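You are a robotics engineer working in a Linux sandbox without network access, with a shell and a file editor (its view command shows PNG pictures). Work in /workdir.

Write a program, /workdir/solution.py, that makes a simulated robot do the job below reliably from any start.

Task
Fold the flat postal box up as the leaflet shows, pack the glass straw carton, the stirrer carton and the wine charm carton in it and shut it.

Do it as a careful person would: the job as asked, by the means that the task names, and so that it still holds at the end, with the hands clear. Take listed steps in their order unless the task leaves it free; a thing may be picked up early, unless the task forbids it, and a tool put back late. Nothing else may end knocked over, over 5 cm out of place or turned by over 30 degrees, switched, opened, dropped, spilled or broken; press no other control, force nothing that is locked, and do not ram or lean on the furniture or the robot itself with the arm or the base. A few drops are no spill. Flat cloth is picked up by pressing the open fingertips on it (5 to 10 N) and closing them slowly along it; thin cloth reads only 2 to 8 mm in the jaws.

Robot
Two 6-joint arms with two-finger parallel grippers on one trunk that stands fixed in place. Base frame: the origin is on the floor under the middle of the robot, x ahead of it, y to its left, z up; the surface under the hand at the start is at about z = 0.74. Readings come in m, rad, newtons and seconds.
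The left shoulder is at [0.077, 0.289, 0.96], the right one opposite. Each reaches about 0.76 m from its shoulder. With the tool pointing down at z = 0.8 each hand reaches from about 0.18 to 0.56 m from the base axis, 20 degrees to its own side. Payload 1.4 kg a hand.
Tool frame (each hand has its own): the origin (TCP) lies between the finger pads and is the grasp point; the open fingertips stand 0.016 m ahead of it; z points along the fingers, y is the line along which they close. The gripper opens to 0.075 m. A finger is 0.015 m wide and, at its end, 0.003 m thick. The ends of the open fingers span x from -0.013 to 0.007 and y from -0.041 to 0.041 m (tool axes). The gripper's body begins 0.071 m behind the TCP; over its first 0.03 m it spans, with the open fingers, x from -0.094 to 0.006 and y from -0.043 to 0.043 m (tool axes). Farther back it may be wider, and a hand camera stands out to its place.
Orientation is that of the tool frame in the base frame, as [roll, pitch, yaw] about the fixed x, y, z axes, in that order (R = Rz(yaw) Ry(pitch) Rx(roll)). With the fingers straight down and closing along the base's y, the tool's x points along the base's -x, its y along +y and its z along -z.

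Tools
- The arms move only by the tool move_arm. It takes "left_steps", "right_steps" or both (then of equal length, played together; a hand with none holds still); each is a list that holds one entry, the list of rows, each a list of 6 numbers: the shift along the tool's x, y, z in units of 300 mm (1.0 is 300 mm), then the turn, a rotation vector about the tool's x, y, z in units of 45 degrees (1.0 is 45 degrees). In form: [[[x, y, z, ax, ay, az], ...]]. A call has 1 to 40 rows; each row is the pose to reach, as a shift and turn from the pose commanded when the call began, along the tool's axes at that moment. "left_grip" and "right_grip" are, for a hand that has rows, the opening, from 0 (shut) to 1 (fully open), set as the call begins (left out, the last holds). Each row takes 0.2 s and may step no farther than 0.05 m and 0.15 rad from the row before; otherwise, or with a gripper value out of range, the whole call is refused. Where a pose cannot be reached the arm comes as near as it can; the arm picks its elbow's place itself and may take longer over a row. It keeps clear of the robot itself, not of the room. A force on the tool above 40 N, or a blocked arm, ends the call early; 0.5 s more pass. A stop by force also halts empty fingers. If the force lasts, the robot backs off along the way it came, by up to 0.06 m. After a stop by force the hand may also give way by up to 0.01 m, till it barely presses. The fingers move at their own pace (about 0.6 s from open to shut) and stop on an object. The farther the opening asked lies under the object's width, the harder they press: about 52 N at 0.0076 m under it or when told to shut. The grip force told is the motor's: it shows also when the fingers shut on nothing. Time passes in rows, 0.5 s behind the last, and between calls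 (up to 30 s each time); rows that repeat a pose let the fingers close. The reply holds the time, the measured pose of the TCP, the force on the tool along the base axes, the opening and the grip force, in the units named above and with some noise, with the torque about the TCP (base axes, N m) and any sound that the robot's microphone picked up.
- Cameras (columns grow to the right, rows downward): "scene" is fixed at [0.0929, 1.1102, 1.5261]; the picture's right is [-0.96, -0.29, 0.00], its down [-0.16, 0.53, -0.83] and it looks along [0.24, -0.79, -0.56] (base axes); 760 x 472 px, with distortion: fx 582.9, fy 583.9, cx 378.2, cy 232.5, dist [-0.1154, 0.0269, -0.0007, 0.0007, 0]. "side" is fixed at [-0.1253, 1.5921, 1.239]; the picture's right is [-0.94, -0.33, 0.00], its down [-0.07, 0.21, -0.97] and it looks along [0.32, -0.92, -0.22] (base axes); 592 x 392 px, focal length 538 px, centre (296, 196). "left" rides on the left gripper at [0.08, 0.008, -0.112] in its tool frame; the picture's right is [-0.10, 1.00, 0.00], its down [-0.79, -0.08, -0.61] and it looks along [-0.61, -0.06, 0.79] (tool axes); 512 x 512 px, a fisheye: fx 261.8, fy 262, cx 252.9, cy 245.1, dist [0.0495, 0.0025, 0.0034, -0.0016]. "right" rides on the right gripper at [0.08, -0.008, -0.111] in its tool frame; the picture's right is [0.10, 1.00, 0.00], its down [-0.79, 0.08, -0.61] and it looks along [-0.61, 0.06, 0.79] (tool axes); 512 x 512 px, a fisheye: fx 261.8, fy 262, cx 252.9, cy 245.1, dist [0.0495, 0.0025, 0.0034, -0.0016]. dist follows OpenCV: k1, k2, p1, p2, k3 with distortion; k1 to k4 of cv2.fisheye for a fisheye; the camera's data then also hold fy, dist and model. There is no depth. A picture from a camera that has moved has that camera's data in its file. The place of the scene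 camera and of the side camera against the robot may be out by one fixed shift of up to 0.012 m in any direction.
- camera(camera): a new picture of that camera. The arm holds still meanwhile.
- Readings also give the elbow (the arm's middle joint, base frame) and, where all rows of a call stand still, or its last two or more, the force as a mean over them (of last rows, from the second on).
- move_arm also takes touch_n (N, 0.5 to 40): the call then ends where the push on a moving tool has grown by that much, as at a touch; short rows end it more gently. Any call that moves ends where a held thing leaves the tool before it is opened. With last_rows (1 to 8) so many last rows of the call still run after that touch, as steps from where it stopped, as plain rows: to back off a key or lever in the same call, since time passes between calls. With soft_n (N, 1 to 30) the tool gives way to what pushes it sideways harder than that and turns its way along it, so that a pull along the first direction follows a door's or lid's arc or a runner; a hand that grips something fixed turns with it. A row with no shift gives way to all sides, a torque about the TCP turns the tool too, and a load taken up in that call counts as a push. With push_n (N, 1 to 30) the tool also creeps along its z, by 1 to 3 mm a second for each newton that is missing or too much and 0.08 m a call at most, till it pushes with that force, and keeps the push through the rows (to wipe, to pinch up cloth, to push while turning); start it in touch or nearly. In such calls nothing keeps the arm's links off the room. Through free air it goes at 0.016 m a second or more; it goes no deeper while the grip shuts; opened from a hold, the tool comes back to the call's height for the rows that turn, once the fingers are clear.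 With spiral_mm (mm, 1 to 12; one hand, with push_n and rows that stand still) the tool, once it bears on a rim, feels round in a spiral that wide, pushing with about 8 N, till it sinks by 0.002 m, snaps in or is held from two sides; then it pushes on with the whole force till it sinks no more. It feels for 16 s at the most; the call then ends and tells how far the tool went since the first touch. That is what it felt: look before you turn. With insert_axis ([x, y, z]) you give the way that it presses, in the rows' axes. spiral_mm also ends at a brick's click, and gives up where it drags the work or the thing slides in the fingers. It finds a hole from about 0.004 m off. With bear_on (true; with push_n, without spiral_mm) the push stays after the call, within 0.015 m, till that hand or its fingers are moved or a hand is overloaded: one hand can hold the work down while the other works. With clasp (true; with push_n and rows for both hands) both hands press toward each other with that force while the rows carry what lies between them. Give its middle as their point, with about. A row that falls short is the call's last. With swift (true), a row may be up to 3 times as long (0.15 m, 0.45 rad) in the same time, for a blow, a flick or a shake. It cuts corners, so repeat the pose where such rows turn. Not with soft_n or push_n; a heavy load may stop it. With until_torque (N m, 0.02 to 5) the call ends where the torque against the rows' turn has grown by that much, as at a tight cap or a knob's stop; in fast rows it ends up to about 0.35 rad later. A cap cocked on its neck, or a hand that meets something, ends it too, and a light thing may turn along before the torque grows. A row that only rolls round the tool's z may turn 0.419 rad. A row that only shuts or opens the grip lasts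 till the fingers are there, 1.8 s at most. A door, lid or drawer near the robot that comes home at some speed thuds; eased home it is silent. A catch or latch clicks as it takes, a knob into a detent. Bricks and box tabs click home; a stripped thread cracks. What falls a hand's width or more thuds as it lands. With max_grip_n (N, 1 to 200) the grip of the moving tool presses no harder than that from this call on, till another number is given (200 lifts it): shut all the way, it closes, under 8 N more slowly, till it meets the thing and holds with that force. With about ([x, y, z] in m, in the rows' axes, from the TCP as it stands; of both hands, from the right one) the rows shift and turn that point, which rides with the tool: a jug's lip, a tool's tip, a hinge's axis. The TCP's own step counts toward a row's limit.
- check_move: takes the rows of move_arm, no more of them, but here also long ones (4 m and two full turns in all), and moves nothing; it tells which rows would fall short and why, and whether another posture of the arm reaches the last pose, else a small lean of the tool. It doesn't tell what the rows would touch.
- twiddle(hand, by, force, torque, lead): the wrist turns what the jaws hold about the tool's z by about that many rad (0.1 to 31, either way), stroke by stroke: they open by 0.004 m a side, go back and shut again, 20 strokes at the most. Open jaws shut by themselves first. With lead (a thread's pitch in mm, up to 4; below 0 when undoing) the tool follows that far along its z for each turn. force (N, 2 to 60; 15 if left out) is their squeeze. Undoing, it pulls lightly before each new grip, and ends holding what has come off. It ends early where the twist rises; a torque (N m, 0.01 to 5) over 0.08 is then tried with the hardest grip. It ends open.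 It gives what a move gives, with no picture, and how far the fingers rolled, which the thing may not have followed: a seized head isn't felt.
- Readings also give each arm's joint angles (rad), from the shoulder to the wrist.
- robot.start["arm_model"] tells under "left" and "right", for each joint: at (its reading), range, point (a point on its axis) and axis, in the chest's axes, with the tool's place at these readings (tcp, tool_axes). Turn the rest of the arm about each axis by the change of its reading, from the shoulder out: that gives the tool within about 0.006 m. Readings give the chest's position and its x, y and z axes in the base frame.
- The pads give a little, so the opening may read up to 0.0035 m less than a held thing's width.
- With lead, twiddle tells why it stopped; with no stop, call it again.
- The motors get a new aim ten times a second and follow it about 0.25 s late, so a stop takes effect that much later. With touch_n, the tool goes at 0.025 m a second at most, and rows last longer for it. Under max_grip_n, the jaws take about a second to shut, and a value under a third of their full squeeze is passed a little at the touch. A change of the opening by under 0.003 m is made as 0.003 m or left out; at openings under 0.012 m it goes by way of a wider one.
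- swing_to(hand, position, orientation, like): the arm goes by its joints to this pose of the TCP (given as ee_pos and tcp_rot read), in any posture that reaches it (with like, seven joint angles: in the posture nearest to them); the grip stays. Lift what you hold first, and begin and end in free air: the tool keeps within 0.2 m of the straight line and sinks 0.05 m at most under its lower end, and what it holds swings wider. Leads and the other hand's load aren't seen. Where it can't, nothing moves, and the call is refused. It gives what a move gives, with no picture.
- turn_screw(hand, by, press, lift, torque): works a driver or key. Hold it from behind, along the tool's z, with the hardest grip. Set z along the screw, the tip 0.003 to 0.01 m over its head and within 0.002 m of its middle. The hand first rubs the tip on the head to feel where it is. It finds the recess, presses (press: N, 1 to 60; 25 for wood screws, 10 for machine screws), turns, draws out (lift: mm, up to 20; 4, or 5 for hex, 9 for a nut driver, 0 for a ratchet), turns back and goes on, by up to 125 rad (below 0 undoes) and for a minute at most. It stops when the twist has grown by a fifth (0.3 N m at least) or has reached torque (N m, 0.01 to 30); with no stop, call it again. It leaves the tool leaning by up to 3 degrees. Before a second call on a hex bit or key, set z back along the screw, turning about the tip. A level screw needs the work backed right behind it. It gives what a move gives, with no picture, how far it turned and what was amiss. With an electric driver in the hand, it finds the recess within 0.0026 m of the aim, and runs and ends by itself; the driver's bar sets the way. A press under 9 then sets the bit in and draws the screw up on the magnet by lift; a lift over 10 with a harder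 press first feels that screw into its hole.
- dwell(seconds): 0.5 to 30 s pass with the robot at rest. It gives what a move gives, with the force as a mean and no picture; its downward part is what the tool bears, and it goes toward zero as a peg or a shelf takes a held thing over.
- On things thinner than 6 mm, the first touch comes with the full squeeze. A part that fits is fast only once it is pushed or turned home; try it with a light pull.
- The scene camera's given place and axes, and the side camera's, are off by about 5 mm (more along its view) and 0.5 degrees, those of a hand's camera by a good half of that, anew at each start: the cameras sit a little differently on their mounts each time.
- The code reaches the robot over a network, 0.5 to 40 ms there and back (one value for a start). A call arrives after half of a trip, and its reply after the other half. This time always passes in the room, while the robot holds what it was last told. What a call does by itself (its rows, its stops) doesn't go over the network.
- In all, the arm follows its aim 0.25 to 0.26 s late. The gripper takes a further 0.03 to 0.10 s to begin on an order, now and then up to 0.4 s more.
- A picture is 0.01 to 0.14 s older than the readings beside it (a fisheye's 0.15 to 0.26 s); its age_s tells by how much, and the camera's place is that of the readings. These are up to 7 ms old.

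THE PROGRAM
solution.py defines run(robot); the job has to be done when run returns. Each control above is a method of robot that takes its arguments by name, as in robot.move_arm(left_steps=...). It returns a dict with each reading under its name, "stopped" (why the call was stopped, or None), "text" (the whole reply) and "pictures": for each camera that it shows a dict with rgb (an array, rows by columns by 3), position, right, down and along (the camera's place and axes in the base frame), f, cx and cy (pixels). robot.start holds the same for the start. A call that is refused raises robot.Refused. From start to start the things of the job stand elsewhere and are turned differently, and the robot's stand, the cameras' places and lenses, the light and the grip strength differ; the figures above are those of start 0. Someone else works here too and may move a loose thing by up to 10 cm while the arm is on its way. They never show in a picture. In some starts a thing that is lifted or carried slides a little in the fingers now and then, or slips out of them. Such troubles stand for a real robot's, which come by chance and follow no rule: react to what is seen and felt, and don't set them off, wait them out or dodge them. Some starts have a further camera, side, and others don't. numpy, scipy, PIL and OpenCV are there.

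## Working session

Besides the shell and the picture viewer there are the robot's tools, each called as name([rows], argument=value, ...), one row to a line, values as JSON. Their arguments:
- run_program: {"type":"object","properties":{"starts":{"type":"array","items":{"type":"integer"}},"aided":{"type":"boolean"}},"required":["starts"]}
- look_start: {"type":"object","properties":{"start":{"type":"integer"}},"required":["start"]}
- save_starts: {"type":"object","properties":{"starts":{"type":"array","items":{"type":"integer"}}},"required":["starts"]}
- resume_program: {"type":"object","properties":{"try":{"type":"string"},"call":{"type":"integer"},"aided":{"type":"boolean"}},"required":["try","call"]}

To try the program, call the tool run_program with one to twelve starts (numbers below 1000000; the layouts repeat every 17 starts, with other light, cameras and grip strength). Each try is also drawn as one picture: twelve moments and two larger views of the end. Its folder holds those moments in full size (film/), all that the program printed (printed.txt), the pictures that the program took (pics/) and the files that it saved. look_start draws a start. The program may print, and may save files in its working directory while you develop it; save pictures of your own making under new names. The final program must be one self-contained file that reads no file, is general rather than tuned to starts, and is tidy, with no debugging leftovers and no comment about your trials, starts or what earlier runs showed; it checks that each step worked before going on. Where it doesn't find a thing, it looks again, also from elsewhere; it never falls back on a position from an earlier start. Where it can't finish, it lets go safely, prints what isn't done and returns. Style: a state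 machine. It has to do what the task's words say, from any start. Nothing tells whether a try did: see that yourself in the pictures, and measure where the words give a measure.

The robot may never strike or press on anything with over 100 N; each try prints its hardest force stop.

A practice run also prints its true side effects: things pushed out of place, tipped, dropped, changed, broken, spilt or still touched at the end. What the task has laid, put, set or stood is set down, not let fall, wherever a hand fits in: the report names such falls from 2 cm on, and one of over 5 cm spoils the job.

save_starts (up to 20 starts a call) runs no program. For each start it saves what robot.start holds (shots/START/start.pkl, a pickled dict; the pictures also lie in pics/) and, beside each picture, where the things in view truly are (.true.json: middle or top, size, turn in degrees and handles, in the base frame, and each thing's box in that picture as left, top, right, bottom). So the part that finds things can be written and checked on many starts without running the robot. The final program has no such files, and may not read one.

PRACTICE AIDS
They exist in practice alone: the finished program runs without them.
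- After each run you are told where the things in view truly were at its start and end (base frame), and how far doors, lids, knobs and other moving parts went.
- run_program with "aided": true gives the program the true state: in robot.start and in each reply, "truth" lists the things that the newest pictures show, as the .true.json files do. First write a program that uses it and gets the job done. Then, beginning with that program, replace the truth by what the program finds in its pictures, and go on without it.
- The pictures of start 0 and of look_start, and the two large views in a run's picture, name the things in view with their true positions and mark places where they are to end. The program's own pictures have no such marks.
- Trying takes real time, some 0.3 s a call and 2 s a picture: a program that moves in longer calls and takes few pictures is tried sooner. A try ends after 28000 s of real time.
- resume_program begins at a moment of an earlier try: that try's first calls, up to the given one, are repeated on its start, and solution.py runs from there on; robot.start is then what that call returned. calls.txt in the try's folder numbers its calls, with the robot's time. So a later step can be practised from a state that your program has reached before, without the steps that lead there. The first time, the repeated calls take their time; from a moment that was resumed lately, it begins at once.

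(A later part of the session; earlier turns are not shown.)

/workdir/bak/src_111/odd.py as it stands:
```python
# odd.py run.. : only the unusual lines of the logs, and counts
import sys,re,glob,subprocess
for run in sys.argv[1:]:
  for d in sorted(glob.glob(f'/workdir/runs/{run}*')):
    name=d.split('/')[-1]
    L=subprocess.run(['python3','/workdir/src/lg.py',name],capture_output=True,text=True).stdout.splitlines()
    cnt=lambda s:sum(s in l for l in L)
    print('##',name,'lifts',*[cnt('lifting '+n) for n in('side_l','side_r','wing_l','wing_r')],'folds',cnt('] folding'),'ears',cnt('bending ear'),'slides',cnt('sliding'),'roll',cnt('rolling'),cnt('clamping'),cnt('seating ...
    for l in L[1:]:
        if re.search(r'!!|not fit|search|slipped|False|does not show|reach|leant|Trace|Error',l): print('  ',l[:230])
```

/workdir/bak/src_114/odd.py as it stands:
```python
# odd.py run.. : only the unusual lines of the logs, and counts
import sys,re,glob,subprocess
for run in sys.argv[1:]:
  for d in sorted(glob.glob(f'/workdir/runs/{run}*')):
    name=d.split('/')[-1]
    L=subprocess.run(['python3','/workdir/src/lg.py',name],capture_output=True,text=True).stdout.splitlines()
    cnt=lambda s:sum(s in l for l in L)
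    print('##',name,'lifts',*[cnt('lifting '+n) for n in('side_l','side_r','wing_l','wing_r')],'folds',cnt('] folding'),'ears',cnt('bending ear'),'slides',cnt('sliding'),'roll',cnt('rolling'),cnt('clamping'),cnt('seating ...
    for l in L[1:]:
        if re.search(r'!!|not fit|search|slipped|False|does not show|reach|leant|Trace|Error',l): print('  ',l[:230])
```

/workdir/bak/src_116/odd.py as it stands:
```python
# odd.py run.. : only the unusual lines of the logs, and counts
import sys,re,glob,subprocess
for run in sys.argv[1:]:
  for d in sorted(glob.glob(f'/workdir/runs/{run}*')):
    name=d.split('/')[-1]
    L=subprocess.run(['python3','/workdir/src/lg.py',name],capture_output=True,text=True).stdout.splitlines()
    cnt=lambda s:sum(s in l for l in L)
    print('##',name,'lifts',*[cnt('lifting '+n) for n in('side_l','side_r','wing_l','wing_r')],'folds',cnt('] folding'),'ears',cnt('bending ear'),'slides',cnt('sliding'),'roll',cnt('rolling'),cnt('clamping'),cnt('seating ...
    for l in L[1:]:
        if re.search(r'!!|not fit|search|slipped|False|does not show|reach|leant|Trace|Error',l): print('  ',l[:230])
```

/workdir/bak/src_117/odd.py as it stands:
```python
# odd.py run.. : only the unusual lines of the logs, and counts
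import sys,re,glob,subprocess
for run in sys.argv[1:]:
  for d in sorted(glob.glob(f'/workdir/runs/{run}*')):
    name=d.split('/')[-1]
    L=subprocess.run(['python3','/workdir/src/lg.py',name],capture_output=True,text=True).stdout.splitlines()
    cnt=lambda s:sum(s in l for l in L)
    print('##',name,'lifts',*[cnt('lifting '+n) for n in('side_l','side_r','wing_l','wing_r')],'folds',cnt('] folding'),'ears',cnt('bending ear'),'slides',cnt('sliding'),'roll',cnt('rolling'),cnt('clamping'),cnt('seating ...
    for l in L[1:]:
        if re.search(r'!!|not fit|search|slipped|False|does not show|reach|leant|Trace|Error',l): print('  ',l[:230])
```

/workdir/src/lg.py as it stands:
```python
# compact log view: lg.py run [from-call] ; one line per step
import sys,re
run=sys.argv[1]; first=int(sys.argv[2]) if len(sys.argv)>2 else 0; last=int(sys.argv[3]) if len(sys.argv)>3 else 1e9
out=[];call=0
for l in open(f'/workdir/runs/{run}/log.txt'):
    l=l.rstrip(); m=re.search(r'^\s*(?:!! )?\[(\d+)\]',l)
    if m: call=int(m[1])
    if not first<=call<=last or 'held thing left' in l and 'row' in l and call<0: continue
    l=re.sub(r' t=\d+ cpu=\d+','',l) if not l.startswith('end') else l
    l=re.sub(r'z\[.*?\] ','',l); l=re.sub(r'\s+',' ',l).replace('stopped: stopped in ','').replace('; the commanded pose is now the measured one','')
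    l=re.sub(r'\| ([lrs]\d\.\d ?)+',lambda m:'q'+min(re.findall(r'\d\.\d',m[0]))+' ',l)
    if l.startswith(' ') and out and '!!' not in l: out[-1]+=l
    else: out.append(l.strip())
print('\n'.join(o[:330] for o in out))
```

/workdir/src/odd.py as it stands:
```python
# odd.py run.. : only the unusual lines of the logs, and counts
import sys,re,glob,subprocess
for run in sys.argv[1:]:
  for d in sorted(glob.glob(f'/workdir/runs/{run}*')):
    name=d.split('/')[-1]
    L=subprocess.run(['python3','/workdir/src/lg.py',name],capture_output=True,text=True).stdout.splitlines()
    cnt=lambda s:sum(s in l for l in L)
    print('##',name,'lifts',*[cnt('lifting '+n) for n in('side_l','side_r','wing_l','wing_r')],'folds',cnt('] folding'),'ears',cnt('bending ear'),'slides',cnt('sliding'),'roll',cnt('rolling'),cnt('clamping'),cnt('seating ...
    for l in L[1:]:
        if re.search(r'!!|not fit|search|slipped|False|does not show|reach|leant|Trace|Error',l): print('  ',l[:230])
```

run_program(starts=[47,48,49,50,51,52,53,54], aided=true)

```text
start 47: the program ran to its end; ended at 1643 s after 930 calls; force stops 0; side effects: none; picture: runs/118_start47/film.png
truly, at the start (base frame, m): flat postal box middle [0.418, 0.089, 0.741], turned -91.0 degrees; glass straw carton middle [0.461, -0.272, 0.753], turned -100.0 degrees; flat postal box inside top [0.42, 0.089, 0.743], turned -91.0 degrees; stirrer carton middle [0.388, -0.255, 0.753], turned -103.0 degrees; wine charm carton middle [0.317, -0.239, 0.754], turned -106.0 degrees; white order tray middle [0.388, -0.255, 0.746], turned -103.0 degrees; flat postal box inner wall middle [0.256, 0.093, 0.741], turned to 0.0 degrees (shut 90.0, open 0.0); flat postal box wall top middle [0.285, 0.092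, 0.741], turned to -0.0 degrees (shut 90.0, open 0.0); flat postal box front wall middle [0.315, 0.091, 0.741], turned to -0.0 degrees (shut 90.0, open 0.0); flat postal box right front ear middle [0.313, -0.037, 0.741], turned to -0.0 degrees (shut 90.0, open 0.0); flat postal box left front ear middle [0.318, 0.219, 0.741], turned to -0.0 degrees (shut 90.0, open 0.0); flat postal box right side middle [0.416, -0.039, 0.741], turned to 0.0 degrees (shut 90.0, open 0.0); flat postal box left side middle [0.421, 0.217, 0.741], turned to 0.0 degrees (shut 90.0, open 0.0); flat postal box right back ear middle [0.518, -0.041, 0.741], turned to 0.0 degrees (shut 90.0, open 0.0); flat postal box back wall middle [0.522, 0.087, 0.741], turned to -0.0 degrees (shut 90.0, open 0.0); flat postal box left back ear middle [0.524, 0.215, 0.741], turned to 0.0 degrees (shut 90.0, open 0.0)
truly, at the end (base frame, m): flat postal box middle [0.361, 0.127, 0.741], turned -8.0 degrees; glass straw carton middle [0.359, 0.137, 0.752], turned -99.0 degrees; flat postal box inside top [0.361, 0.129, 0.743], turned -8.0 degrees; stirrer carton middle [0.406, 0.124, 0.752], turned -98.0 degrees; wine charm carton middle [0.307, 0.144, 0.753], turned -99.0 degrees; white order tray middle [0.388, -0.255, 0.746], turned -103.0 degrees; flat postal box back wall middle [0.372, 0.204, 0.768], turned to 87.9 degrees (shut 90.0, open 0.0); flat postal box left back ear middle [0.299, 0.209, 0.768], turned to 91.1 degrees (shut 90.0, open 0.0); flat postal box right back ear middle [0.442, 0.189, 0.767], turned to 91.8 degrees (shut 90.0, open 0.0); flat postal box lid middle [0.362, 0.134, 0.791], turned to 94.7 degrees (shut 90.0, open 0.0); flat postal box wall top middle [0.351, 0.054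, 0.795], turned to 88.0 degrees (shut 90.0, open 0.0); flat postal box left lid wing middle [0.268, 0.144, 0.771], turned to 97.8 degrees (shut 90.0, open 0.0); flat postal box left side middle [0.26, 0.141, 0.768], turned to 89.8 degrees (shut 90.0, open 0.0); flat postal box front wall middle [0.351, 0.051, 0.768], turned to 89.5 degrees (shut 90.0, open 0.0); flat postal box right front ear middle [0.422, 0.044, 0.767], turned to 89.6 degrees (shut 90.0, open 0.0); flat postal box inner wall middle [0.352, 0.058, 0.769], turned to 91.2 degrees (shut 90.0, open 0.0)
truly, parts that move: flat postal box inner wall turns from 90 (shut) to 0 (open) degrees: 0 at the start, 0 to 108 on the way, 91.2 at the end; flat postal box wall top turns from 90 (shut) to 0 (open) degrees: -0 at the start, -0.3 to 98.8 on the way, 88 at the end; flat postal box front wall turns from 90 (shut) to 0 (open) degrees: -0 at the start, -2.3 to 90.6 on the way, 89.5 at the end; flat postal box right front ear turns from 90 (shut) to 0 (open) degrees: -0 at the start, -74.5 to 160.5 on the way, 89.6 at the end; flat postal box left front ear turns from 90 (shut) to 0 (open) degrees: -0 at the start, -76 to 160.8 on the way, 89.6 at the end; flat postal box right side turns from 90 (shut) to 0 (open) degrees: 0 at the start, 0 to 159.9 on the way, 91.2 at the end; flat postal box left side turns from 90 (shut) to 0 (open) degrees: 0 at the start, 0 to 160.4 on the way, 89.8 at the end; flat postal box right back ear turns from 90 (shut) to 0 (open) degrees: 0 at the start, -74.5 to 161.7 on the way, 91.8 at the end

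start 48: the program ran to its end; ended at 2085 s after 1187 calls; force stops 0; side effects: none; picture: runs/118_start48/film.png
truly, at the start (base frame, m): flat postal box middle [0.471, 0.21, 0.741], turned -38.0 degrees; glass straw carton middle [0.414, -0.098, 0.753], turned -66.0 degrees; flat postal box inside top [0.472, 0.212, 0.743], turned -38.0 degrees; stirrer carton middle [0.343, -0.125, 0.753], turned -69.0 degrees; wine charm carton middle [0.275, -0.15, 0.754], turned -72.0 degrees; white order tray middle [0.343, -0.125, 0.746], turned -69.0 degrees; flat postal box left front ear middle [0.307, 0.208, 0.741], turned to -0.0 degrees (shut 90.0, open 0.0); flat postal box wall top middle [0.39, 0.105, 0.741], turned to -0.0 degrees (shut 90.0, open 0.0); flat postal box inner wall middle [0.372, 0.082, 0.741], turned to 0.0 degrees (shut 90.0, open 0.0); flat postal box front wall middle [0.408, 0.129, 0.741], turned to -0.0 degrees (shut 90.0, open 0.0); flat postal box left side middle [0.37, 0.289, 0.741], turned to 0.0 degrees (shut 90.0, open 0.0); flat postal box right front ear middle [0.509, 0.051, 0.741], turned to -0.0 degrees (shut 90.0, open 0.0); flat postal box left back ear middle [0.433, 0.37, 0.741], turned to 0.0 degrees (shut 90.0, open 0.0); flat postal box back wall middle [0.535, 0.292, 0.741], turned to -0.0 degrees (shut 90.0, open 0.0); flat postal box right side middle [0.573, 0.132, 0.741], turned to 0.0 degrees (shut 90.0, open 0.0); yellow t-shirt middle [0.579, -0.428, 0.772], its own corners (two of the hem, then the upper outer ends) [[0.575, -0.349, 0.741], [0.583, -0.421, 0.741], [0.481, -0.477, 0.741], [0.656, -0.373, 0.741]], the middle of its top edge [0.557, -0.512, 0.745], 20% lying open
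truly, at the end (base frame, m): flat postal box middle [0.421, 0.159, 0.741], turned -14.0 degrees; glass straw carton middle [0.422, 0.168, 0.752], turned -105.0 degrees; flat postal box inside top [0.421, 0.16, 0.743], turned -14.0 degrees; stirrer carton middle [0.468, 0.153, 0.752], turned -105.0 degrees; wine charm carton middle [0.371, 0.18, 0.753], turned -104.0 degrees; flat postal box left back ear middle [0.369, 0.246, 0.768], turned to 91.8 degrees (shut 90.0, open 0.0); white order tray middle [0.344, -0.124, 0.746], turned -69.0 degrees; flat postal box back wall middle [0.44, 0.234, 0.768], turned to 87.9 degrees (shut 90.0, open 0.0); flat postal box lid middle [0.423, 0.165, 0.792], turned to 93.9 degrees (shut 90.0, open 0.0); flat postal box left lid wing middle [0.331, 0.186, 0.772], turned to 98.7 degrees (shut 90.0, open 0.0); flat postal box left side middle [0.323, 0.183, 0.768], turned to 89.8 degrees (shut 90.0, open 0.0); flat postal box right back ear middle [0.508, 0.211, 0.768], turned to 92.4 degrees (shut 90.0, open 0.0); yellow t-shirt middle [0.579, -0.428, 0.772], its own corners (two of the hem, then the upper outer ends) [[0.575, -0.349, 0.741], [0.583, -0.421, 0.741], [0.481, -0.477, 0.741], [0.656, -0.373, 0.741]], the middle of its top edge [0.557, -0.512, 0.745], 20% lying open; flat postal box right lid wing middle [0.513, 0.14, 0.772], turned to 100.0 degrees (shut 90.0, open 0.0); flat postal box wall top middle [0.403, 0.087, 0.795], turned to 86.9 degrees (shut 90.0, open 0.0); flat postal box left front ear middle [0.333, 0.105, 0.768], turned to 89.6 degrees (shut 90.0, open 0.0)
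truly, parts that move: flat postal box left front ear turns from 90 (shut) to 0 (open) degrees: -0 at the start, -56.8 to 160.1 on the way, 89.6 at the end; flat postal box wall top turns from 90 (shut) to 0 (open) degrees: -0 at the start, -0.3 to 98.6 on the way, 86.9 at the end; flat postal box inner wall turns from 90 (shut) to 0 (open) degrees: 0 at the start, -0.1 to 109 on the way, 92.3 at the end; flat postal box front wall turns from 90 (shut) to 0 (open) degrees: -0 at the start, -1.5 to 90.6 on the way, 89.5 at the end; flat postal box left side turns from 90 (shut) to 0 (open) degrees: 0 at the start, 0 to 155.8 on the way, 89.8 at the end; flat postal box right front ear turns from 90 (shut) to 0 (open) degrees: -0 at the start, -74.8 to 160.8 on the way, 89.6 at the end; flat postal box left back ear turns from 90 (shut) to 0 (open) degrees: 0 at the start, -57.1 to 161.4 on the way, 91.8 at the end; flat postal box back wall turns from 90 (shut) to 0 (open) degrees: -0 at the start, -1.5 to 88.1 on the way, 87.9 at the end

start 49: the program ran to its end; ended at 2166 s after 1241 calls; force stops 2, the hardest at 40 N; side effects: none; picture: runs/118_start49/film.png
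truly, at the start (base frame, m): flat postal box middle [0.403, 0.165, 0.741], turned -97.0 degrees; glass straw carton middle [0.551, -0.222, 0.753], turned -145.0 degrees; flat postal box inside top [0.404, 0.165, 0.743], turned -97.0 degrees; stirrer carton middle [0.511, -0.159, 0.753], turned -148.0 degrees; wine charm carton middle [0.472, -0.097, 0.754], turned -151.0 degrees; flat postal box front wall middle [0.3, 0.178, 0.741], turned to -0.0 degrees (shut 90.0, open 0.0); flat postal box right front ear middle [0.285, 0.051, 0.741], turned to -0.0 degrees (shut 90.0, open 0.0); flat postal box wall top middle [0.271, 0.182, 0.741], turned to -0.0 degrees (shut 90.0, open 0.0); flat postal box inner wall middle [0.242, 0.186, 0.741], turned to -0.0 degrees (shut 90.0, open 0.0); flat postal box right side middle [0.386, 0.038, 0.741], turned to 0.0 degrees (shut 90.0, open 0.0); flat postal box left front ear middle [0.318, 0.305, 0.741], turned to -0.0 degrees (shut 90.0, open 0.0); flat postal box back wall middle [0.505, 0.151, 0.741], turned to -0.0 degrees (shut 90.0, open 0.0); flat postal box right back ear middle [0.488, 0.025, 0.741], turned to 0.0 degrees (shut 90.0, open 0.0); flat postal box left side middle [0.419, 0.292, 0.741], turned to 0.0 degrees (shut 90.0, open 0.0); flat postal box left back ear middle [0.521, 0.279, 0.741], turned to 0.0 degrees (shut 90.0, open 0.0); flat postal box lid middle [0.602, 0.139, 0.741], turned to 0.0 degrees (shut 90.0, open 0.0)
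truly, at the end (base frame, m): flat postal box middle [0.408, 0.142, 0.741], turned -10.0 degrees; glass straw carton middle [0.408, 0.154, 0.752], turned -102.0 degrees; flat postal box inside top [0.408, 0.144, 0.743], turned -10.0 degrees; stirrer carton middle [0.455, 0.138, 0.752], turned -102.0 degrees; wine charm carton middle [0.354, 0.159, 0.753], turned -101.0 degrees; flat postal box left back ear middle [0.35, 0.226, 0.768], turned to 92.1 degrees (shut 90.0, open 0.0); flat postal box back wall middle [0.422, 0.218, 0.768], turned to 87.9 degrees (shut 90.0, open 0.0); white order tray middle [0.511, -0.158, 0.746], turned -148.0 degrees; flat postal box lid middle [0.409, 0.149, 0.793], turned to 93.3 degrees (shut 90.0, open 0.0); flat postal box left lid wing middle [0.315, 0.163, 0.773], turned to 95.3 degrees (shut 90.0, open 0.0); flat postal box right back ear middle [0.492, 0.2, 0.768], turned to 92.5 degrees (shut 90.0, open 0.0); flat postal box left side middle [0.308, 0.161, 0.768], turned to 89.8 degrees (shut 90.0, open 0.0); flat postal box wall top middle [0.395, 0.07, 0.795], turned to 86.2 degrees (shut 90.0, open 0.0); flat postal box right lid wing middle [0.503, 0.129, 0.773], turned to 92.8 degrees (shut 90.0, open 0.0); flat postal box front wall middle [0.394, 0.067, 0.768], turned to 89.5 degrees (shut 90.0, open 0.0); flat postal box right side middle [0.507, 0.124, 0.768], turned to 90.8 degrees (shut 90.0, open 0.0)
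truly, parts that move: flat postal box front wall turns from 90 (shut) to 0 (open) degrees: -0 at the start, -4.5 to 90.6 on the way, 89.5 at the end; flat postal box right front ear turns from 90 (shut) to 0 (open) degrees: -0 at the start, -75.4 to 158.3 on the way, 89.6 at the end; flat postal box wall top turns from 90 (shut) to 0 (open) degrees: -0 at the start, -0.2 to 98.5 on the way, 86.2 at the end; flat postal box inner wall turns from 90 (shut) to 0 (open) degrees: -0 at the start, -0.1 to 109.7 on the way, 93 at the end; flat postal box right side turns from 90 (shut) to 0 (open) degrees: 0 at the start, 0 to 160.3 on the way, 90.8 at the end; flat postal box left front ear turns from 90 (shut) to 0 (open) degrees: -0 at the start, -73.5 to 160.7 on the way, 89.6 at the end; flat postal box back wall turns from 90 (shut) to 0 (open) degrees: -0 at the start, -1.1 to 88.2 on the way, 87.9 at the end; flat postal box right back ear turns from 90 (shut) to 0 (open) degrees: 0 at the start, -75.4 to 161.7 on the way, 92.5 at the end

start 50: the program ran to its end; ended at 1635 s after 922 calls; force stops 1, the hardest at 40 N; side effects: none; picture: runs/118_start50/film.png
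truly, at the start (base frame, m): flat postal box middle [0.409, 0.248, 0.741], turned -79.0 degrees; glass straw carton middle [0.516, -0.158, 0.753], turned -167.0 degrees; flat postal box inside top [0.411, 0.248, 0.743], turned -79.0 degrees; stirrer carton middle [0.503, -0.085, 0.753], turned -170.0 degrees; wine charm carton middle [0.49, -0.013, 0.754], turned -173.0 degrees; flat postal box wall top middle [0.278, 0.222, 0.741], turned to -0.0 degrees (shut 90.0, open 0.0); flat postal box front wall middle [0.307, 0.228, 0.741], turned to -0.0 degrees (shut 90.0, open 0.0); flat postal box inner wall middle [0.249, 0.216, 0.741], turned to 0.0 degrees (shut 90.0, open 0.0); flat postal box right front ear middle [0.333, 0.102, 0.741], turned to -0.0 degrees (shut 90.0, open 0.0); flat postal box right side middle [0.433, 0.122, 0.741], turned to 0.0 degrees (shut 90.0, open 0.0); flat postal box left front ear middle [0.284, 0.354, 0.741], turned to -0.0 degrees (shut 90.0, open 0.0); flat postal box left side middle [0.384, 0.373, 0.741], turned to 0.0 degrees (shut 90.0, open 0.0); flat postal box back wall middle [0.51, 0.267, 0.741], turned to -0.0 degrees (shut 90.0, open 0.0); flat postal box right back ear middle [0.534, 0.141, 0.741], turned to 0.0 degrees (shut 90.0, open 0.0); yellow t-shirt middle [0.579, -0.328, 0.772], its own corners (two of the hem, then the upper outer ends) [[0.575, -0.249, 0.741], [0.583, -0.321, 0.741], [0.481, -0.377, 0.741], [0.656, -0.273, 0.741]], the middle of its top edge [0.557, -0.412, 0.745], 20% lying open; flat postal box left back ear middle [0.485, 0.393, 0.741], turned to 0.0 degrees (shut 90.0, open 0.0)
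truly, at the end (base frame, m): flat postal box middle [0.415, 0.168, 0.741], turned -8.0 degrees; glass straw carton middle [0.416, 0.179, 0.752], turned -99.0 degrees; flat postal box inside top [0.415, 0.169, 0.743], turned -8.0 degrees; stirrer carton middle [0.462, 0.164, 0.752], turned -100.0 degrees; wine charm carton middle [0.362, 0.185, 0.753], turned -98.0 degrees; flat postal box left back ear middle [0.353, 0.249, 0.768], turned to 91.3 degrees (shut 90.0, open 0.0); flat postal box back wall middle [0.425, 0.244, 0.768], turned to 87.8 degrees (shut 90.0, open 0.0); flat postal box lid middle [0.416, 0.174, 0.794], turned to 92.7 degrees (shut 90.0, open 0.0); flat postal box right back ear middle [0.496, 0.229, 0.768], turned to 91.7 degrees (shut 90.0, open 0.0); flat postal box left lid wing middle [0.322, 0.184, 0.774], turned to 98.5 degrees (shut 90.0, open 0.0); flat postal box left side middle [0.314, 0.181, 0.768], turned to 90.2 degrees (shut 90.0, open 0.0); yellow t-shirt middle [0.579, -0.328, 0.772], its own corners (two of the hem, then the upper outer ends) [[0.575, -0.249, 0.741], [0.583, -0.321, 0.741], [0.481, -0.377, 0.741], [0.656, -0.273, 0.741]], the middle of its top edge [0.557, -0.412, 0.745], 20% lying open; white order tray middle [0.503, -0.084, 0.746], turned -170.0 degrees; flat postal box right lid wing middle [0.508, 0.158, 0.774], turned to 98.9 degrees (shut 90.0, open 0.0); flat postal box wall top middle [0.405, 0.095, 0.795], turned to 87.4 degrees (shut 90.0, open 0.0); flat postal box right side middle [0.515, 0.154, 0.768], turned to 90.8 degrees (shut 90.0, open 0.0)
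truly, parts that move: flat postal box wall top turns from 90 (shut) to 0 (open) degrees: -0 at the start, -0.3 to 98.7 on the way, 87.4 at the end; flat postal box front wall turns from 90 (shut) to 0 (open) degrees: -0 at the start, -3.1 to 90.6 on the way, 89.5 at the end; flat postal box inner wall turns from 90 (shut) to 0 (open) degrees: 0 at the start, -0.1 to 109.1 on the way, 91.8 at the end; flat postal box right front ear turns from 90 (shut) to 0 (open) degrees: -0 at the start, -73.6 to 157.5 on the way, 89.6 at the end; flat postal box right side turns from 90 (shut) to 0 (open) degrees: 0 at the start, 0 to 159.3 on the way, 90.8 at the end; flat postal box left front ear turns from 90 (shut) to 0 (open) degrees: -0 at the start, -59.4 to 160.6 on the way, 89.6 at the end; flat postal box left side turns from 90 (shut) to 0 (open) degrees: 0 at the start, 0 to 156.7 on the way, 90.2 at the end; flat postal box back wall turns from 90 (shut) to 0 (open) degrees: -0 at the start, -1.6 to 90.2 on the way, 87.8 at the end

start 51: the program ran to its end; ended at 1790 s after 997 calls; force stops 1, the hardest at 40 N; side effects: none; picture: runs/118_start51/film.png
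truly, at the start (base frame, m): flat postal box middle [0.393, 0.166, 0.741], turned -92.0 degrees; glass straw carton middle [0.25, -0.158, 0.753], turned 71.0 degrees; flat postal box inside top [0.395, 0.166, 0.743], turned -92.0 degrees; stirrer carton middle [0.319, -0.185, 0.753], turned 68.0 degrees; wine charm carton middle [0.387, -0.213, 0.754], turned 65.0 degrees; white order tray middle [0.319, -0.185, 0.746], turned 68.0 degrees; flat postal box front wall middle [0.29, 0.169, 0.741], turned to -0.0 degrees (shut 90.0, open 0.0); flat postal box wall top middle [0.26, 0.17, 0.741], turned to -0.0 degrees (shut 90.0, open 0.0); flat postal box right front ear middle [0.287, 0.041, 0.741], turned to -0.0 degrees (shut 90.0, open 0.0); flat postal box inner wall middle [0.231, 0.171, 0.741], turned to 0.0 degrees (shut 90.0, open 0.0); flat postal box right side middle [0.39, 0.038, 0.741], turned to 0.0 degrees (shut 90.0, open 0.0); flat postal box left front ear middle [0.295, 0.297, 0.741], turned to -0.0 degrees (shut 90.0, open 0.0); flat postal box left side middle [0.397, 0.294, 0.741], turned to 0.0 degrees (shut 90.0, open 0.0); flat postal box back wall middle [0.497, 0.162, 0.741], turned to -0.0 degrees (shut 90.0, open 0.0); flat postal box right back ear middle [0.492, 0.035, 0.741], turned to 0.0 degrees (shut 90.0, open 0.0); flat postal box left back ear middle [0.5, 0.29, 0.741], turned to 0.0 degrees (shut 90.0, open 0.0)
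truly, at the end (base frame, m): flat postal box middle [0.362, 0.119, 0.741], turned -8.0 degrees; glass straw carton middle [0.362, 0.131, 0.752], turned -99.0 degrees; flat postal box inside top [0.362, 0.12, 0.743], turned -8.0 degrees; stirrer carton middle [0.409, 0.118, 0.752], turned 81.0 degrees; wine charm carton middle [0.308, 0.137, 0.753], turned 81.0 degrees; white order tray middle [0.319, -0.186, 0.746], turned 68.0 degrees; flat postal box back wall middle [0.373, 0.195, 0.768], turned to 88.0 degrees (shut 90.0, open 0.0); flat postal box left back ear middle [0.301, 0.2, 0.768], turned to 91.7 degrees (shut 90.0, open 0.0); flat postal box right back ear middle [0.443, 0.18, 0.768], turned to 91.9 degrees (shut 90.0, open 0.0); flat postal box lid middle [0.363, 0.125, 0.791], turned to 94.7 degrees (shut 90.0, open 0.0); flat postal box wall top middle [0.351, 0.046, 0.795], turned to 86.4 degrees (shut 90.0, open 0.0); flat postal box left lid wing middle [0.269, 0.137, 0.771], turned to 97.2 degrees (shut 90.0, open 0.0); flat postal box right front ear middle [0.422, 0.036, 0.768], turned to 89.6 degrees (shut 90.0, open 0.0); flat postal box front wall middle [0.351, 0.042, 0.768], turned to 89.5 degrees (shut 90.0, open 0.0); flat postal box left side middle [0.261, 0.133, 0.768], turned to 89.8 degrees (shut 90.0, open 0.0); flat postal box inner wall middle [0.352, 0.05, 0.769], turned to 92.8 degrees (shut 90.0, open 0.0)
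truly, parts that move: flat postal box front wall turns from 90 (shut) to 0 (open) degrees: -0 at the start, -3.7 to 90.7 on the way, 89.5 at the end; flat postal box wall top turns from 90 (shut) to 0 (open) degrees: -0 at the start, -0.3 to 98.9 on the way, 86.4 at the end; flat postal box right front ear turns from 90 (shut) to 0 (open) degrees: -0 at the start, -76.5 to 160.2 on the way, 89.6 at the end; flat postal box inner wall turns from 90 (shut) to 0 (open) degrees: 0 at the start, 0 to 109.6 on the way, 92.8 at the end; flat postal box right side turns from 90 (shut) to 0 (open) degrees: 0 at the start, 0 to 160.6 on the way, 90.6 at the end; flat postal box left front ear turns from 90 (shut) to 0 (open) degrees: -0 at the start, -66.9 to 161 on the way, 89.6 at the end; flat postal box left side turns from 90 (shut) to 0 (open) degrees: 0 at the start, 0 to 157.4 on the way, 89.8 at the end; flat postal box back wall turns from 90 (shut) to 0 (open) degrees: -0 at the start, -1.6 to 88.7 on the way, 88 at the end

start 52: the program ran to its end; ended at 1845 s after 1029 calls; force stops 0; side effects: none; picture: runs/118_start52/film.png
truly, at the start (base frame, m): flat postal box middle [0.352, 0.164, 0.741], turned -106.0 degrees; glass straw carton middle [0.329, -0.269, 0.753], turned 157.0 degrees; flat postal box inside top [0.354, 0.164, 0.743], turned -106.0 degrees; stirrer carton middle [0.362, -0.202, 0.753], turned 154.0 degrees; wine charm carton middle [0.395, -0.137, 0.754], turned 151.0 degrees; white order tray middle [0.362, -0.202, 0.746], turned 154.0 degrees; flat postal box right side middle [0.316, 0.042, 0.741], turned to 0.0 degrees (shut 90.0, open 0.0); flat postal box front wall middle [0.253, 0.194, 0.741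], turned to -0.0 degrees (shut 90.0, open 0.0); flat postal box right front ear middle [0.218, 0.071, 0.741], turned to -0.0 degrees (shut 90.0, open 0.0); flat postal box wall top middle [0.225, 0.202, 0.741], turned to -0.0 degrees (shut 90.0, open 0.0); flat postal box back wall middle [0.451, 0.135, 0.741], turned to -0.0 degrees (shut 90.0, open 0.0); flat postal box inner wall middle [0.196, 0.21, 0.741], turned to -0.0 degrees (shut 90.0, open 0.0); flat postal box right back ear middle [0.414, 0.013, 0.741], turned to 0.0 degrees (shut 90.0, open 0.0); flat postal box left side middle [0.389, 0.287, 0.741], turned to 0.0 degrees (shut 90.0, open 0.0); flat postal box left front ear middle [0.29, 0.316, 0.741], turned to -0.0 degrees (shut 90.0, open 0.0); flat postal box right lid wing middle [0.515, -0.006, 0.741], turned to 0.0 degrees (shut 90.0, open 0.0)
truly, at the end (base frame, m): flat postal box middle [0.354, 0.123, 0.741], turned -8.0 degrees; glass straw carton middle [0.355, 0.134, 0.752], turned -98.0 degrees; flat postal box inside top [0.354, 0.125, 0.743], turned -8.0 degrees; stirrer carton middle [0.401, 0.123, 0.752], turned -98.0 degrees; wine charm carton middle [0.3, 0.137, 0.753], turned -98.0 degrees; white order tray middle [0.362, -0.202, 0.746], turned 154.0 degrees; flat postal box back wall middle [0.364, 0.2, 0.768], turned to 87.9 degrees (shut 90.0, open 0.0); flat postal box left back ear middle [0.292, 0.205, 0.768], turned to 90.9 degrees (shut 90.0, open 0.0); flat postal box right back ear middle [0.435, 0.186, 0.768], turned to 91.0 degrees (shut 90.0, open 0.0); flat postal box lid middle [0.355, 0.13, 0.791], turned to 94.7 degrees (shut 90.0, open 0.0); flat postal box wall top middle [0.344, 0.05, 0.795], turned to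 84.8 degrees (shut 90.0, open 0.0); flat postal box left lid wing middle [0.261, 0.14, 0.771], turned to 95.3 degrees (shut 90.0, open 0.0); flat postal box left side middle [0.253, 0.137, 0.768], turned to 89.8 degrees (shut 90.0, open 0.0); flat postal box front wall middle [0.344, 0.047, 0.768], turned to 89.5 degrees (shut 90.0, open 0.0); flat postal box right front ear middle [0.416, 0.041, 0.768], turned to 89.6 degrees (shut 90.0, open 0.0); flat postal box right lid wing middle [0.449, 0.115, 0.771], turned to 96.3 degrees (shut 90.0, open 0.0)
truly, parts that move: flat postal box right side turns from 90 (shut) to 0 (open) degrees: 0 at the start, 0 to 155.9 on the way, 90.3 at the end; flat postal box front wall turns from 90 (shut) to 0 (open) degrees: -0 at the start, -2.5 to 90.6 on the way, 89.5 at the end; flat postal box right front ear turns from 90 (shut) to 0 (open) degrees: -0 at the start, -61.8 to 160.3 on the way, 89.6 at the end; flat postal box wall top turns from 90 (shut) to 0 (open) degrees: -0 at the start, -0.3 to 98.3 on the way, 84.8 at the end; flat postal box back wall turns from 90 (shut) to 0 (open) degrees: -0 at the start, -1.5 to 88.8 on the way, 87.9 at the end; flat postal box inner wall turns from 90 (shut) to 0 (open) degrees: -0 at the start, -0.1 to 109.6 on the way, 94.4 at the end; flat postal box right back ear turns from 90 (shut) to 0 (open) degrees: 0 at the start, -57.7 to 162.1 on the way, 91 at the end; flat postal box left side turns from 90 (shut) to 0 (open) degrees: 0 at the start, 0 to 158.7 on the way, 89.8 at the end

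start 53: the program ran to its end; ended at 1824 s after 1029 calls; force stops 0; side effects: none; picture: runs/118_start53/film.png
truly, at the start (base frame, m): flat postal box middle [0.449, 0.145, 0.741], turned -89.0 degrees; glass straw carton middle [0.455, -0.109, 0.753], turned 21.0 degrees; flat postal box inside top [0.45, 0.145, 0.743], turned -89.0 degrees; stirrer carton middle [0.478, -0.18, 0.753], turned 18.0 degrees; wine charm carton middle [0.501, -0.249, 0.754], turned 15.0 degrees; flat postal box wall top middle [0.315, 0.144, 0.741], turned to -0.0 degrees (shut 90.0, open 0.0); flat postal box front wall middle [0.345, 0.144, 0.741], turned to -0.0 degrees (shut 90.0, open 0.0); flat postal box inner wall middle [0.286, 0.143, 0.741], turned to -0.0 degrees (shut 90.0, open 0.0); flat postal box right front ear middle [0.347, 0.016, 0.741], turned to -0.0 degrees (shut 90.0, open 0.0); flat postal box left front ear middle [0.345, 0.272, 0.741], turned to -0.0 degrees (shut 90.0, open 0.0); flat postal box right side middle [0.45, 0.017, 0.741], turned to 0.0 degrees (shut 90.0, open 0.0); flat postal box left side middle [0.447, 0.273, 0.741], turned to 0.0 degrees (shut 90.0, open 0.0); flat postal box back wall middle [0.552, 0.146, 0.741], turned to -0.0 degrees (shut 90.0, open 0.0); flat postal box right back ear middle [0.552, 0.018, 0.741], turned to 0.0 degrees (shut 90.0, open 0.0); flat postal box left back ear middle [0.55, 0.274, 0.741], turned to 0.0 degrees (shut 90.0, open 0.0); flat postal box lid middle [0.65, 0.147, 0.741], turned to 0.0 degrees (shut 90.0, open 0.0)
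truly, at the end (base frame, m): flat postal box middle [0.405, 0.143, 0.741], turned -9.0 degrees; glass straw carton middle [0.406, 0.154, 0.752], turned 81.0 degrees; flat postal box inside top [0.405, 0.145, 0.743], turned -9.0 degrees; stirrer carton middle [0.453, 0.14, 0.752], turned 80.0 degrees; wine charm carton middle [0.351, 0.157, 0.753], turned 80.0 degrees; flat postal box left back ear middle [0.344, 0.226, 0.768], turned to 91.3 degrees (shut 90.0, open 0.0); white order tray middle [0.478, -0.179, 0.746], turned 18.0 degrees; flat postal box back wall middle [0.416, 0.22, 0.768], turned to 87.8 degrees (shut 90.0, open 0.0); flat postal box lid middle [0.406, 0.15, 0.793], turned to 93.4 degrees (shut 90.0, open 0.0); flat postal box right back ear middle [0.486, 0.204, 0.767], turned to 91.8 degrees (shut 90.0, open 0.0); flat postal box left lid wing middle [0.312, 0.161, 0.773], turned to 97.3 degrees (shut 90.0, open 0.0); flat postal box left side middle [0.304, 0.158, 0.768], turned to 89.8 degrees (shut 90.0, open 0.0); flat postal box wall top middle [0.393, 0.07, 0.795], turned to 86.0 degrees (shut 90.0, open 0.0); flat postal box right lid wing middle [0.5, 0.133, 0.773], turned to 93.4 degrees (shut 90.0, open 0.0); flat postal box front wall middle [0.393, 0.067, 0.768], turned to 89.5 degrees (shut 90.0, open 0.0); flat postal box right side middle [0.504, 0.128, 0.768], turned to 91.0 degrees (shut 90.0, open 0.0)
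truly, parts that move: flat postal box wall top turns from 90 (shut) to 0 (open) degrees: -0 at the start, -0.3 to 98.5 on the way, 86 at the end; flat postal box front wall turns from 90 (shut) to 0 (open) degrees: -0 at the start, -2.4 to 90.6 on the way, 89.5 at the end; flat postal box inner wall turns from 90 (shut) to 0 (open) degrees: -0 at the start, -0 to 109.6 on the way, 93.2 at the end; flat postal box right front ear turns from 90 (shut) to 0 (open) degrees: -0 at the start, -76.1 to 160.6 on the way, 89.6 at the end; flat postal box left front ear turns from 90 (shut) to 0 (open) degrees: -0 at the start, -41.8 to 160.5 on the way, 89.6 at the end; flat postal box right side turns from 90 (shut) to 0 (open) degrees: 0 at the start, 0 to 160.5 on the way, 91 at the end; flat postal box left side turns from 90 (shut) to 0 (open) degrees: 0 at the start, 0 to 151.6 on the way, 89.8 at the end; flat postal box back wall turns from 90 (shut) to 0 (open) degrees: -0 at the start, -1.5 to 90.4 on the way, 87.8 at the end

start 54: the program ran to its end; ended at 1720 s after 953 calls; force stops 0; side effects: none; picture: runs/118_start54/film.png
truly, at the start (base frame, m): flat postal box middle [0.467, 0.347, 0.741], turned -101.0 degrees; glass straw carton middle [0.428, 0.005, 0.753], turned 50.0 degrees; flat postal box inside top [0.468, 0.347, 0.743], turned -101.0 degrees; stirrer carton middle [0.483, -0.046, 0.753], turned 47.0 degrees; wine charm carton middle [0.536, -0.097, 0.754], turned 44.0 degrees; flat postal box right front ear middle [0.342, 0.241, 0.741], turned to -0.0 degrees (shut 90.0, open 0.0); flat postal box right side middle [0.443, 0.221, 0.741], turned to 0.0 degrees (shut 90.0, open 0.0); flat postal box wall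 top middle [0.336, 0.372, 0.741], turned to -0.0 degrees (shut 90.0, open 0.0); flat postal box front wall middle [0.365, 0.366, 0.741], turned to -0.0 degrees (shut 90.0, open 0.0); flat postal box inner wall middle [0.307, 0.377, 0.741], turned to 0.0 degrees (shut 90.0, open 0.0); flat postal box right back ear middle [0.544, 0.202, 0.741], turned to 0.0 degrees (shut 90.0, open 0.0); flat postal box left front ear middle [0.39, 0.492, 0.741], turned to -0.0 degrees (shut 90.0, open 0.0); flat postal box back wall middle [0.568, 0.328, 0.741], turned to -0.0 degrees (shut 90.0, open 0.0); yellow t-shirt middle [0.629, -0.328, 0.772], its own corners (two of the hem, then the upper outer ends) [[0.625, -0.249, 0.741], [0.633, -0.321, 0.741], [0.531, -0.377, 0.741], [0.706, -0.273, 0.741]], the middle of its top edge [0.607, -0.412, 0.745], 20% lying open; flat postal box left side middle [0.491, 0.473, 0.741], turned to 0.0 degrees (shut 90.0, open 0.0); white order tray middle [0.483, -0.046, 0.746], turned 47.0 degrees
truly, at the end (base frame, m): flat postal box middle [0.341, 0.196, 0.741], turned -7.0 degrees; glass straw carton middle [0.341, 0.208, 0.752], turned -97.0 degrees; flat postal box inside top [0.341, 0.197, 0.743], turned -7.0 degrees; stirrer carton middle [0.388, 0.195, 0.752], turned 82.0 degrees; wine charm carton middle [0.288, 0.21, 0.753], turned 82.0 degrees; flat postal box back wall middle [0.351, 0.273, 0.768], turned to 87.9 degrees (shut 90.0, open 0.0); flat postal box right back ear middle [0.422, 0.258, 0.768], turned to 90.9 degrees (shut 90.0, open 0.0); flat postal box left back ear middle [0.279, 0.277, 0.768], turned to 91.1 degrees (shut 90.0, open 0.0); flat postal box lid middle [0.341, 0.203, 0.792], turned to 94.5 degrees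 (shut 90.0, open 0.0); flat postal box right lid wing middle [0.435, 0.188, 0.771], turned to 95.8 degrees (shut 90.0, open 0.0); flat postal box left lid wing middle [0.247, 0.213, 0.771], turned to 95.0 degrees (shut 90.0, open 0.0); flat postal box right side middle [0.441, 0.182, 0.768], turned to 89.8 degrees (shut 90.0, open 0.0); flat postal box left side middle [0.24, 0.209, 0.768], turned to 90.2 degrees (shut 90.0, open 0.0); white order tray middle [0.483, -0.046, 0.746], turned 47.0 degrees; flat postal box wall top middle [0.331, 0.123, 0.795], turned to 86.7 degrees (shut 90.0, open 0.0); flat postal box lid flap middle [0.332, 0.131, 0.766], turned to 85.3 degrees (shut 90.0, open 0.0)
truly, parts that move: flat postal box right front ear turns from 90 (shut) to 0 (open) degrees: -0 at the start, -74.5 to 160.6 on the way, 89.6 at the end; flat postal box right side turns from 90 (shut) to 0 (open) degrees: 0 at the start, 0 to 160 on the way, 89.8 at the end; flat postal box wall top turns from 90 (shut) to 0 (open) degrees: -0 at the start, -0.3 to 98.4 on the way, 86.7 at the end; flat postal box front wall turns from 90 (shut) to 0 (open) degrees: -0 at the start, -2.4 to 90.7 on the way, 89.5 at the end; flat postal box inner wall turns from 90 (shut) to 0 (open) degrees: 0 at the start, 0 to 109.3 on the way, 92.5 at the end; flat postal box right back ear turns from 90 (shut) to 0 (open) degrees: 0 at the start, -74.5 to 162.1 on the way, 90.9 at the end; flat postal box left front ear turns from 90 (shut) to 0 (open) degrees: -0 at the start, -60.4 to 160.6 on the way, 89.6 at the end; flat postal box back wall turns from 90 (shut) to 0 (open) degrees: -0 at the start, -42.9 to 90.6 on the way, 87.9 at the end
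```

```bash
cd /workdir/src; python3 odd.py 118
```

```text
## 118_start47 lifts 3 3 2 2 folds 4 ears 5 slides 6 roll 1 0 1 back 1 flap 1 shut 1 | end [930] t=1643 cpu=79  ['back=88', 'wing_r=99', 'lid=95', 'flap=85', 'wing_l=98']
   [883] shutting the lid [922] sees into box False plan 1.6 r at [ 0.36 0.12 82.02] plan 1.4 r at [ 0.36 0.12 81.96] plan 1.5 l at [ 0.36 0.12 81.91] -> ^89 ^95 ^102 | back 89/88 lid 93/95 flap 86/85 q0.6 err 0 -4 -0.0
## 118_start48 lifts 5 5 3 3 folds 4 ears 5 slides 9 roll 1 0 1 back 3 flap 1 shut 1 | end [1187] t=2085 cpu=10 ['back=88', 'wing_l=99', 'lid=94', 'flap=86', 'wing_r=100']
   [908] sliding the box -> ^90 | side_l 90/90 q1.0 err -12 1 -0.4 slipped 946 plan 0.9 l at [ 0.41 0.17 81.67] -> ^71 ^4 | back 19/20 lid -0/-1 q0.9 err -13 -0 0.1
   [956] raising the back wall slipped 977 plan 0.4 l at [ 0.41 0.17 80.61] -> ^75 ^-0 | back 25/24 lid -1/-1 wing_r 107/100 q1.0 err -15 3 2.8
   [1137] shutting the lid [1179] sees into box False plan 1.6 r at [ 0.41 0.16 75.62] plan 1.0 r at [ 0.41 0.16 75.55] plan 1.1 r at [ 0.41 0.16 75.6 ] plan 1.4 l at [ 0.4 0.16 75.97] -> ^88 ^95 ^101 | back 89/88 lid 90/94 flap 90/8
## 118_start49 lifts 8 4 7 5 folds 4 ears 5 slides 5 roll 1 0 1 back 2 flap 1 shut 1 | end [1241] t=2166 cpu=11 ['back=88', 'lid=93', 'wing_l=95', 'wing_r=93', 'flap=87']
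   [40] lifting side_r [62] view 15 right does not fit [65] search True l0.8 r0.5 s0.8 l0.8 r0.3 err 2 2 0.4 plan 2.0 l at [ 0.4 0.17 -7.21] -> ^26 | side_r 8/9 | err 2 2 0.4
   !! [253] In state fold_sides: stopped in row 1 (left hand): the force on the tool passed its limit at 40 N (the readings are from after the stop).
   !! [277] In state fold_sides: stopped in row 1 (left hand): the force on the tool passed its limit at 40 N (the readings are from after the stop).
   [1000] sliding the box -> ^90 | side_l 89/90 q0.7 err 3 2 0.2 slipped 1039 plan 0.7 l at [ 0.41 0.15 82.01] -> ^71 ^4 | back 21/21 lid -0/-1 q0.5 err 3 2 0.8
   [1194] shutting the lid [1233] sees into box False plan 1.6 r at [ 0.41 0.14 79.85] plan 1.1 r at [ 0.41 0.14 79.7 ] plan 1.3 r at [ 0.41 0.14 79.6 ] plan 1.4 l at [ 0.41 0.14 79.69] -> ^88 ^94 ^102 | back 87/88 lid 92/93 flap 88/
## 118_start50 lifts 3 3 2 2 folds 4 ears 5 slides 5 roll 1 0 1 back 1 flap 1 shut 1 | end [922] t=1635 cpu=88  ['back=88', 'wing_l=98', 'lid=93', 'wing_r=99', 'flap=87']
   !! [165] In state fold_sides: stopped in row 3 (left hand): the force on the tool passed its limit at 40 N (the readings are from after the stop).
   [873] shutting the lid [883] view 127 left does not fit [886] search True r1.4 r1.4 r1.4 r1.3 l1.5 l1.5 r1.5 r1.5 s0.7 l0.5 err -8 1 -0.1 [914] sees into box False plan 1.3 r at [ 0.41 0.17 82.05] plan 0.7 r at [ 0.41 0.17 82.07] 
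## 118_start51 lifts 4 3 2 2 folds 4 ears 6 slides 7 roll 1 0 1 back 1 flap 1 shut 1 | end [997] t=1790 cpu=107 ['back=88', 'wing_r=95', 'wing_l=97', 'lid=95', 'flap=85']
   [40] lifting side_r [62] view 15 right does not fit [65] search True l0.9 r0.3 s1.2 l0.6 err -4 2 0.4 plan 2.0 l at [ 0.39 0.17 -1.43] -> ^27 | side_r 6/9 | err -4 2 0.4
   !! [171] In state fold_sides: stopped in row 1 (left hand): the force on the tool passed its limit at 40 N (the readings are from after the stop).
   [572] seating the front wall [585] view 86 left does not fit [588] search True l1.4 l0.6 s0.9 l0.4 err -4 4 0.1 plan 2.0 l at [ 0.41 0.19 81.65] -> ^90 | front 90/90 | err -4 4 0.1
   [950] shutting the lid [989] sees into box False plan 1.7 r at [ 0.36 0.12 82.01] plan 1.4 r at [ 0.36 0.12 82.23] plan 1.4 l at [ 0.36 0.12 81.54] -> ^89 ^95 ^104 | back 89/88 lid 94/95 flap 66/85 q0.7 err -2 3 0.1
## 118_start52 lifts 5 4 3 2 folds 4 ears 5 slides 6 roll 1 0 1 back 1 flap 1 shut 1 | end [1029] t=1845 cpu=90 ['back=88', 'wing_r=96', 'lid=95', 'wing_l=95', 'flap=85']
   [981] shutting the lid [1021] sees into box False plan 1.6 r at [ 0.36 0.12 82.72] plan 1.4 r at [ 0.36 0.12 82.6 ] plan 1.5 l at [ 0.36 0.12 82.59] -> ^89 ^95 ^98 | back 89/88 lid 93/95 flap 86/85 q0.7 err 6 -0 0.3
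## 118_start53 lifts 3 3 2 2 folds 4 ears 6 slides 6 roll 1 0 1 back 1 flap 1 shut 1 | end [1029] t=1824 cpu=96 ['back=88', 'lid=93', 'wing_l=97', 'wing_r=93', 'flap=86']
   [734] sliding the box -> ^90 | side_l 89/90 q0.8 err -1 -0 0.4 [780] view 108 left does not fit [783] search True r1.0 l1.0 s1.1 r1.2 l0.5 err -1 -0 0.3 plan 0.5 l at [ 0.41 0.17 94.91] -> ^81 ^7 | back 34/34 lid 0/-0 q0.6 err -2 
   [809] sliding the box -> ^90 | side_l 89/90 q0.9 err -0 2 0.4 [827] glass s False [827] glass s does not show
   !! [827] In state pack: the glass straw carton is not where it was.
   [830] packing the glass straw carton [844] glass s False [844] glass s does not show
   !! [844] In state pack: the glass straw carton is not where it was.
   [847] packing the glass straw carton [861] glass s False [861] glass s does not show
   !! [861] In state pack: the glass straw carton is not where it was.
   [864] packing the glass straw carton [878] glass s False [878] glass s does not show grip slid [0. 0. 0.] [0. 0. 0.] grip slid [0. 0. 0.] [0. 0. 0.]
   !! [910] In state pack: the jaws missed the stirrer carton.
   [983] shutting the lid [1021] sees into box False plan 1.6 r at [ 0.4 0.14 81.66] plan 1.6 r at [ 0.4 0.14 81.47] plan 1.6 r at [ 0.4 0.14 81.44] plan 1.6 r at [ 0.4 0.14 81.44] plan 1.3 r at [ 0.4 0.14 81.53] plan 1.3 r at [ 0.4 
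## 118_start54 lifts 2 2 2 2 folds 4 ears 5 slides 10 roll 1 0 1 back 1 flap 1 shut 1 | end [953] t=1720 cpu=112 ['back=88', 'lid=94', 'wing_r=96', 'flap=85', 'wing_l=95']
   [430] bending front [448] view 70 left does not fit [451] search True l1.2 l0.7 r0.8 s0.6 l0.5 err -7 -5 -0.3 plan 2.0 l at [ 0.36 0.3 116.13] -> ^36 | front 10/18 back 0/-13 | err -7 -5 -0.3
   [552] lifting wing_l [574] view 88 left does not fit [577] search True l1.0 l0.9 s0.9 r0.9 l0.4 err -7 -5 -0.3 plan 2.0 l at [ 0.41 0.2 82.77] -> ^33 | wing_l 13/14 | err -7 -5 -0.3
   [907] shutting the lid [945] sees into box False plan 1.5 r at [ 0.33 0.19 82.26] plan 1.3 r at [ 0.34 0.19 81.83] plan 1.2 l at [ 0.33 0.19 82.25] -> ^91 ^95 ^104 | back 86/88 lid 94/94 flap 86/85 q1.0 err -4 -4 -0.4
```

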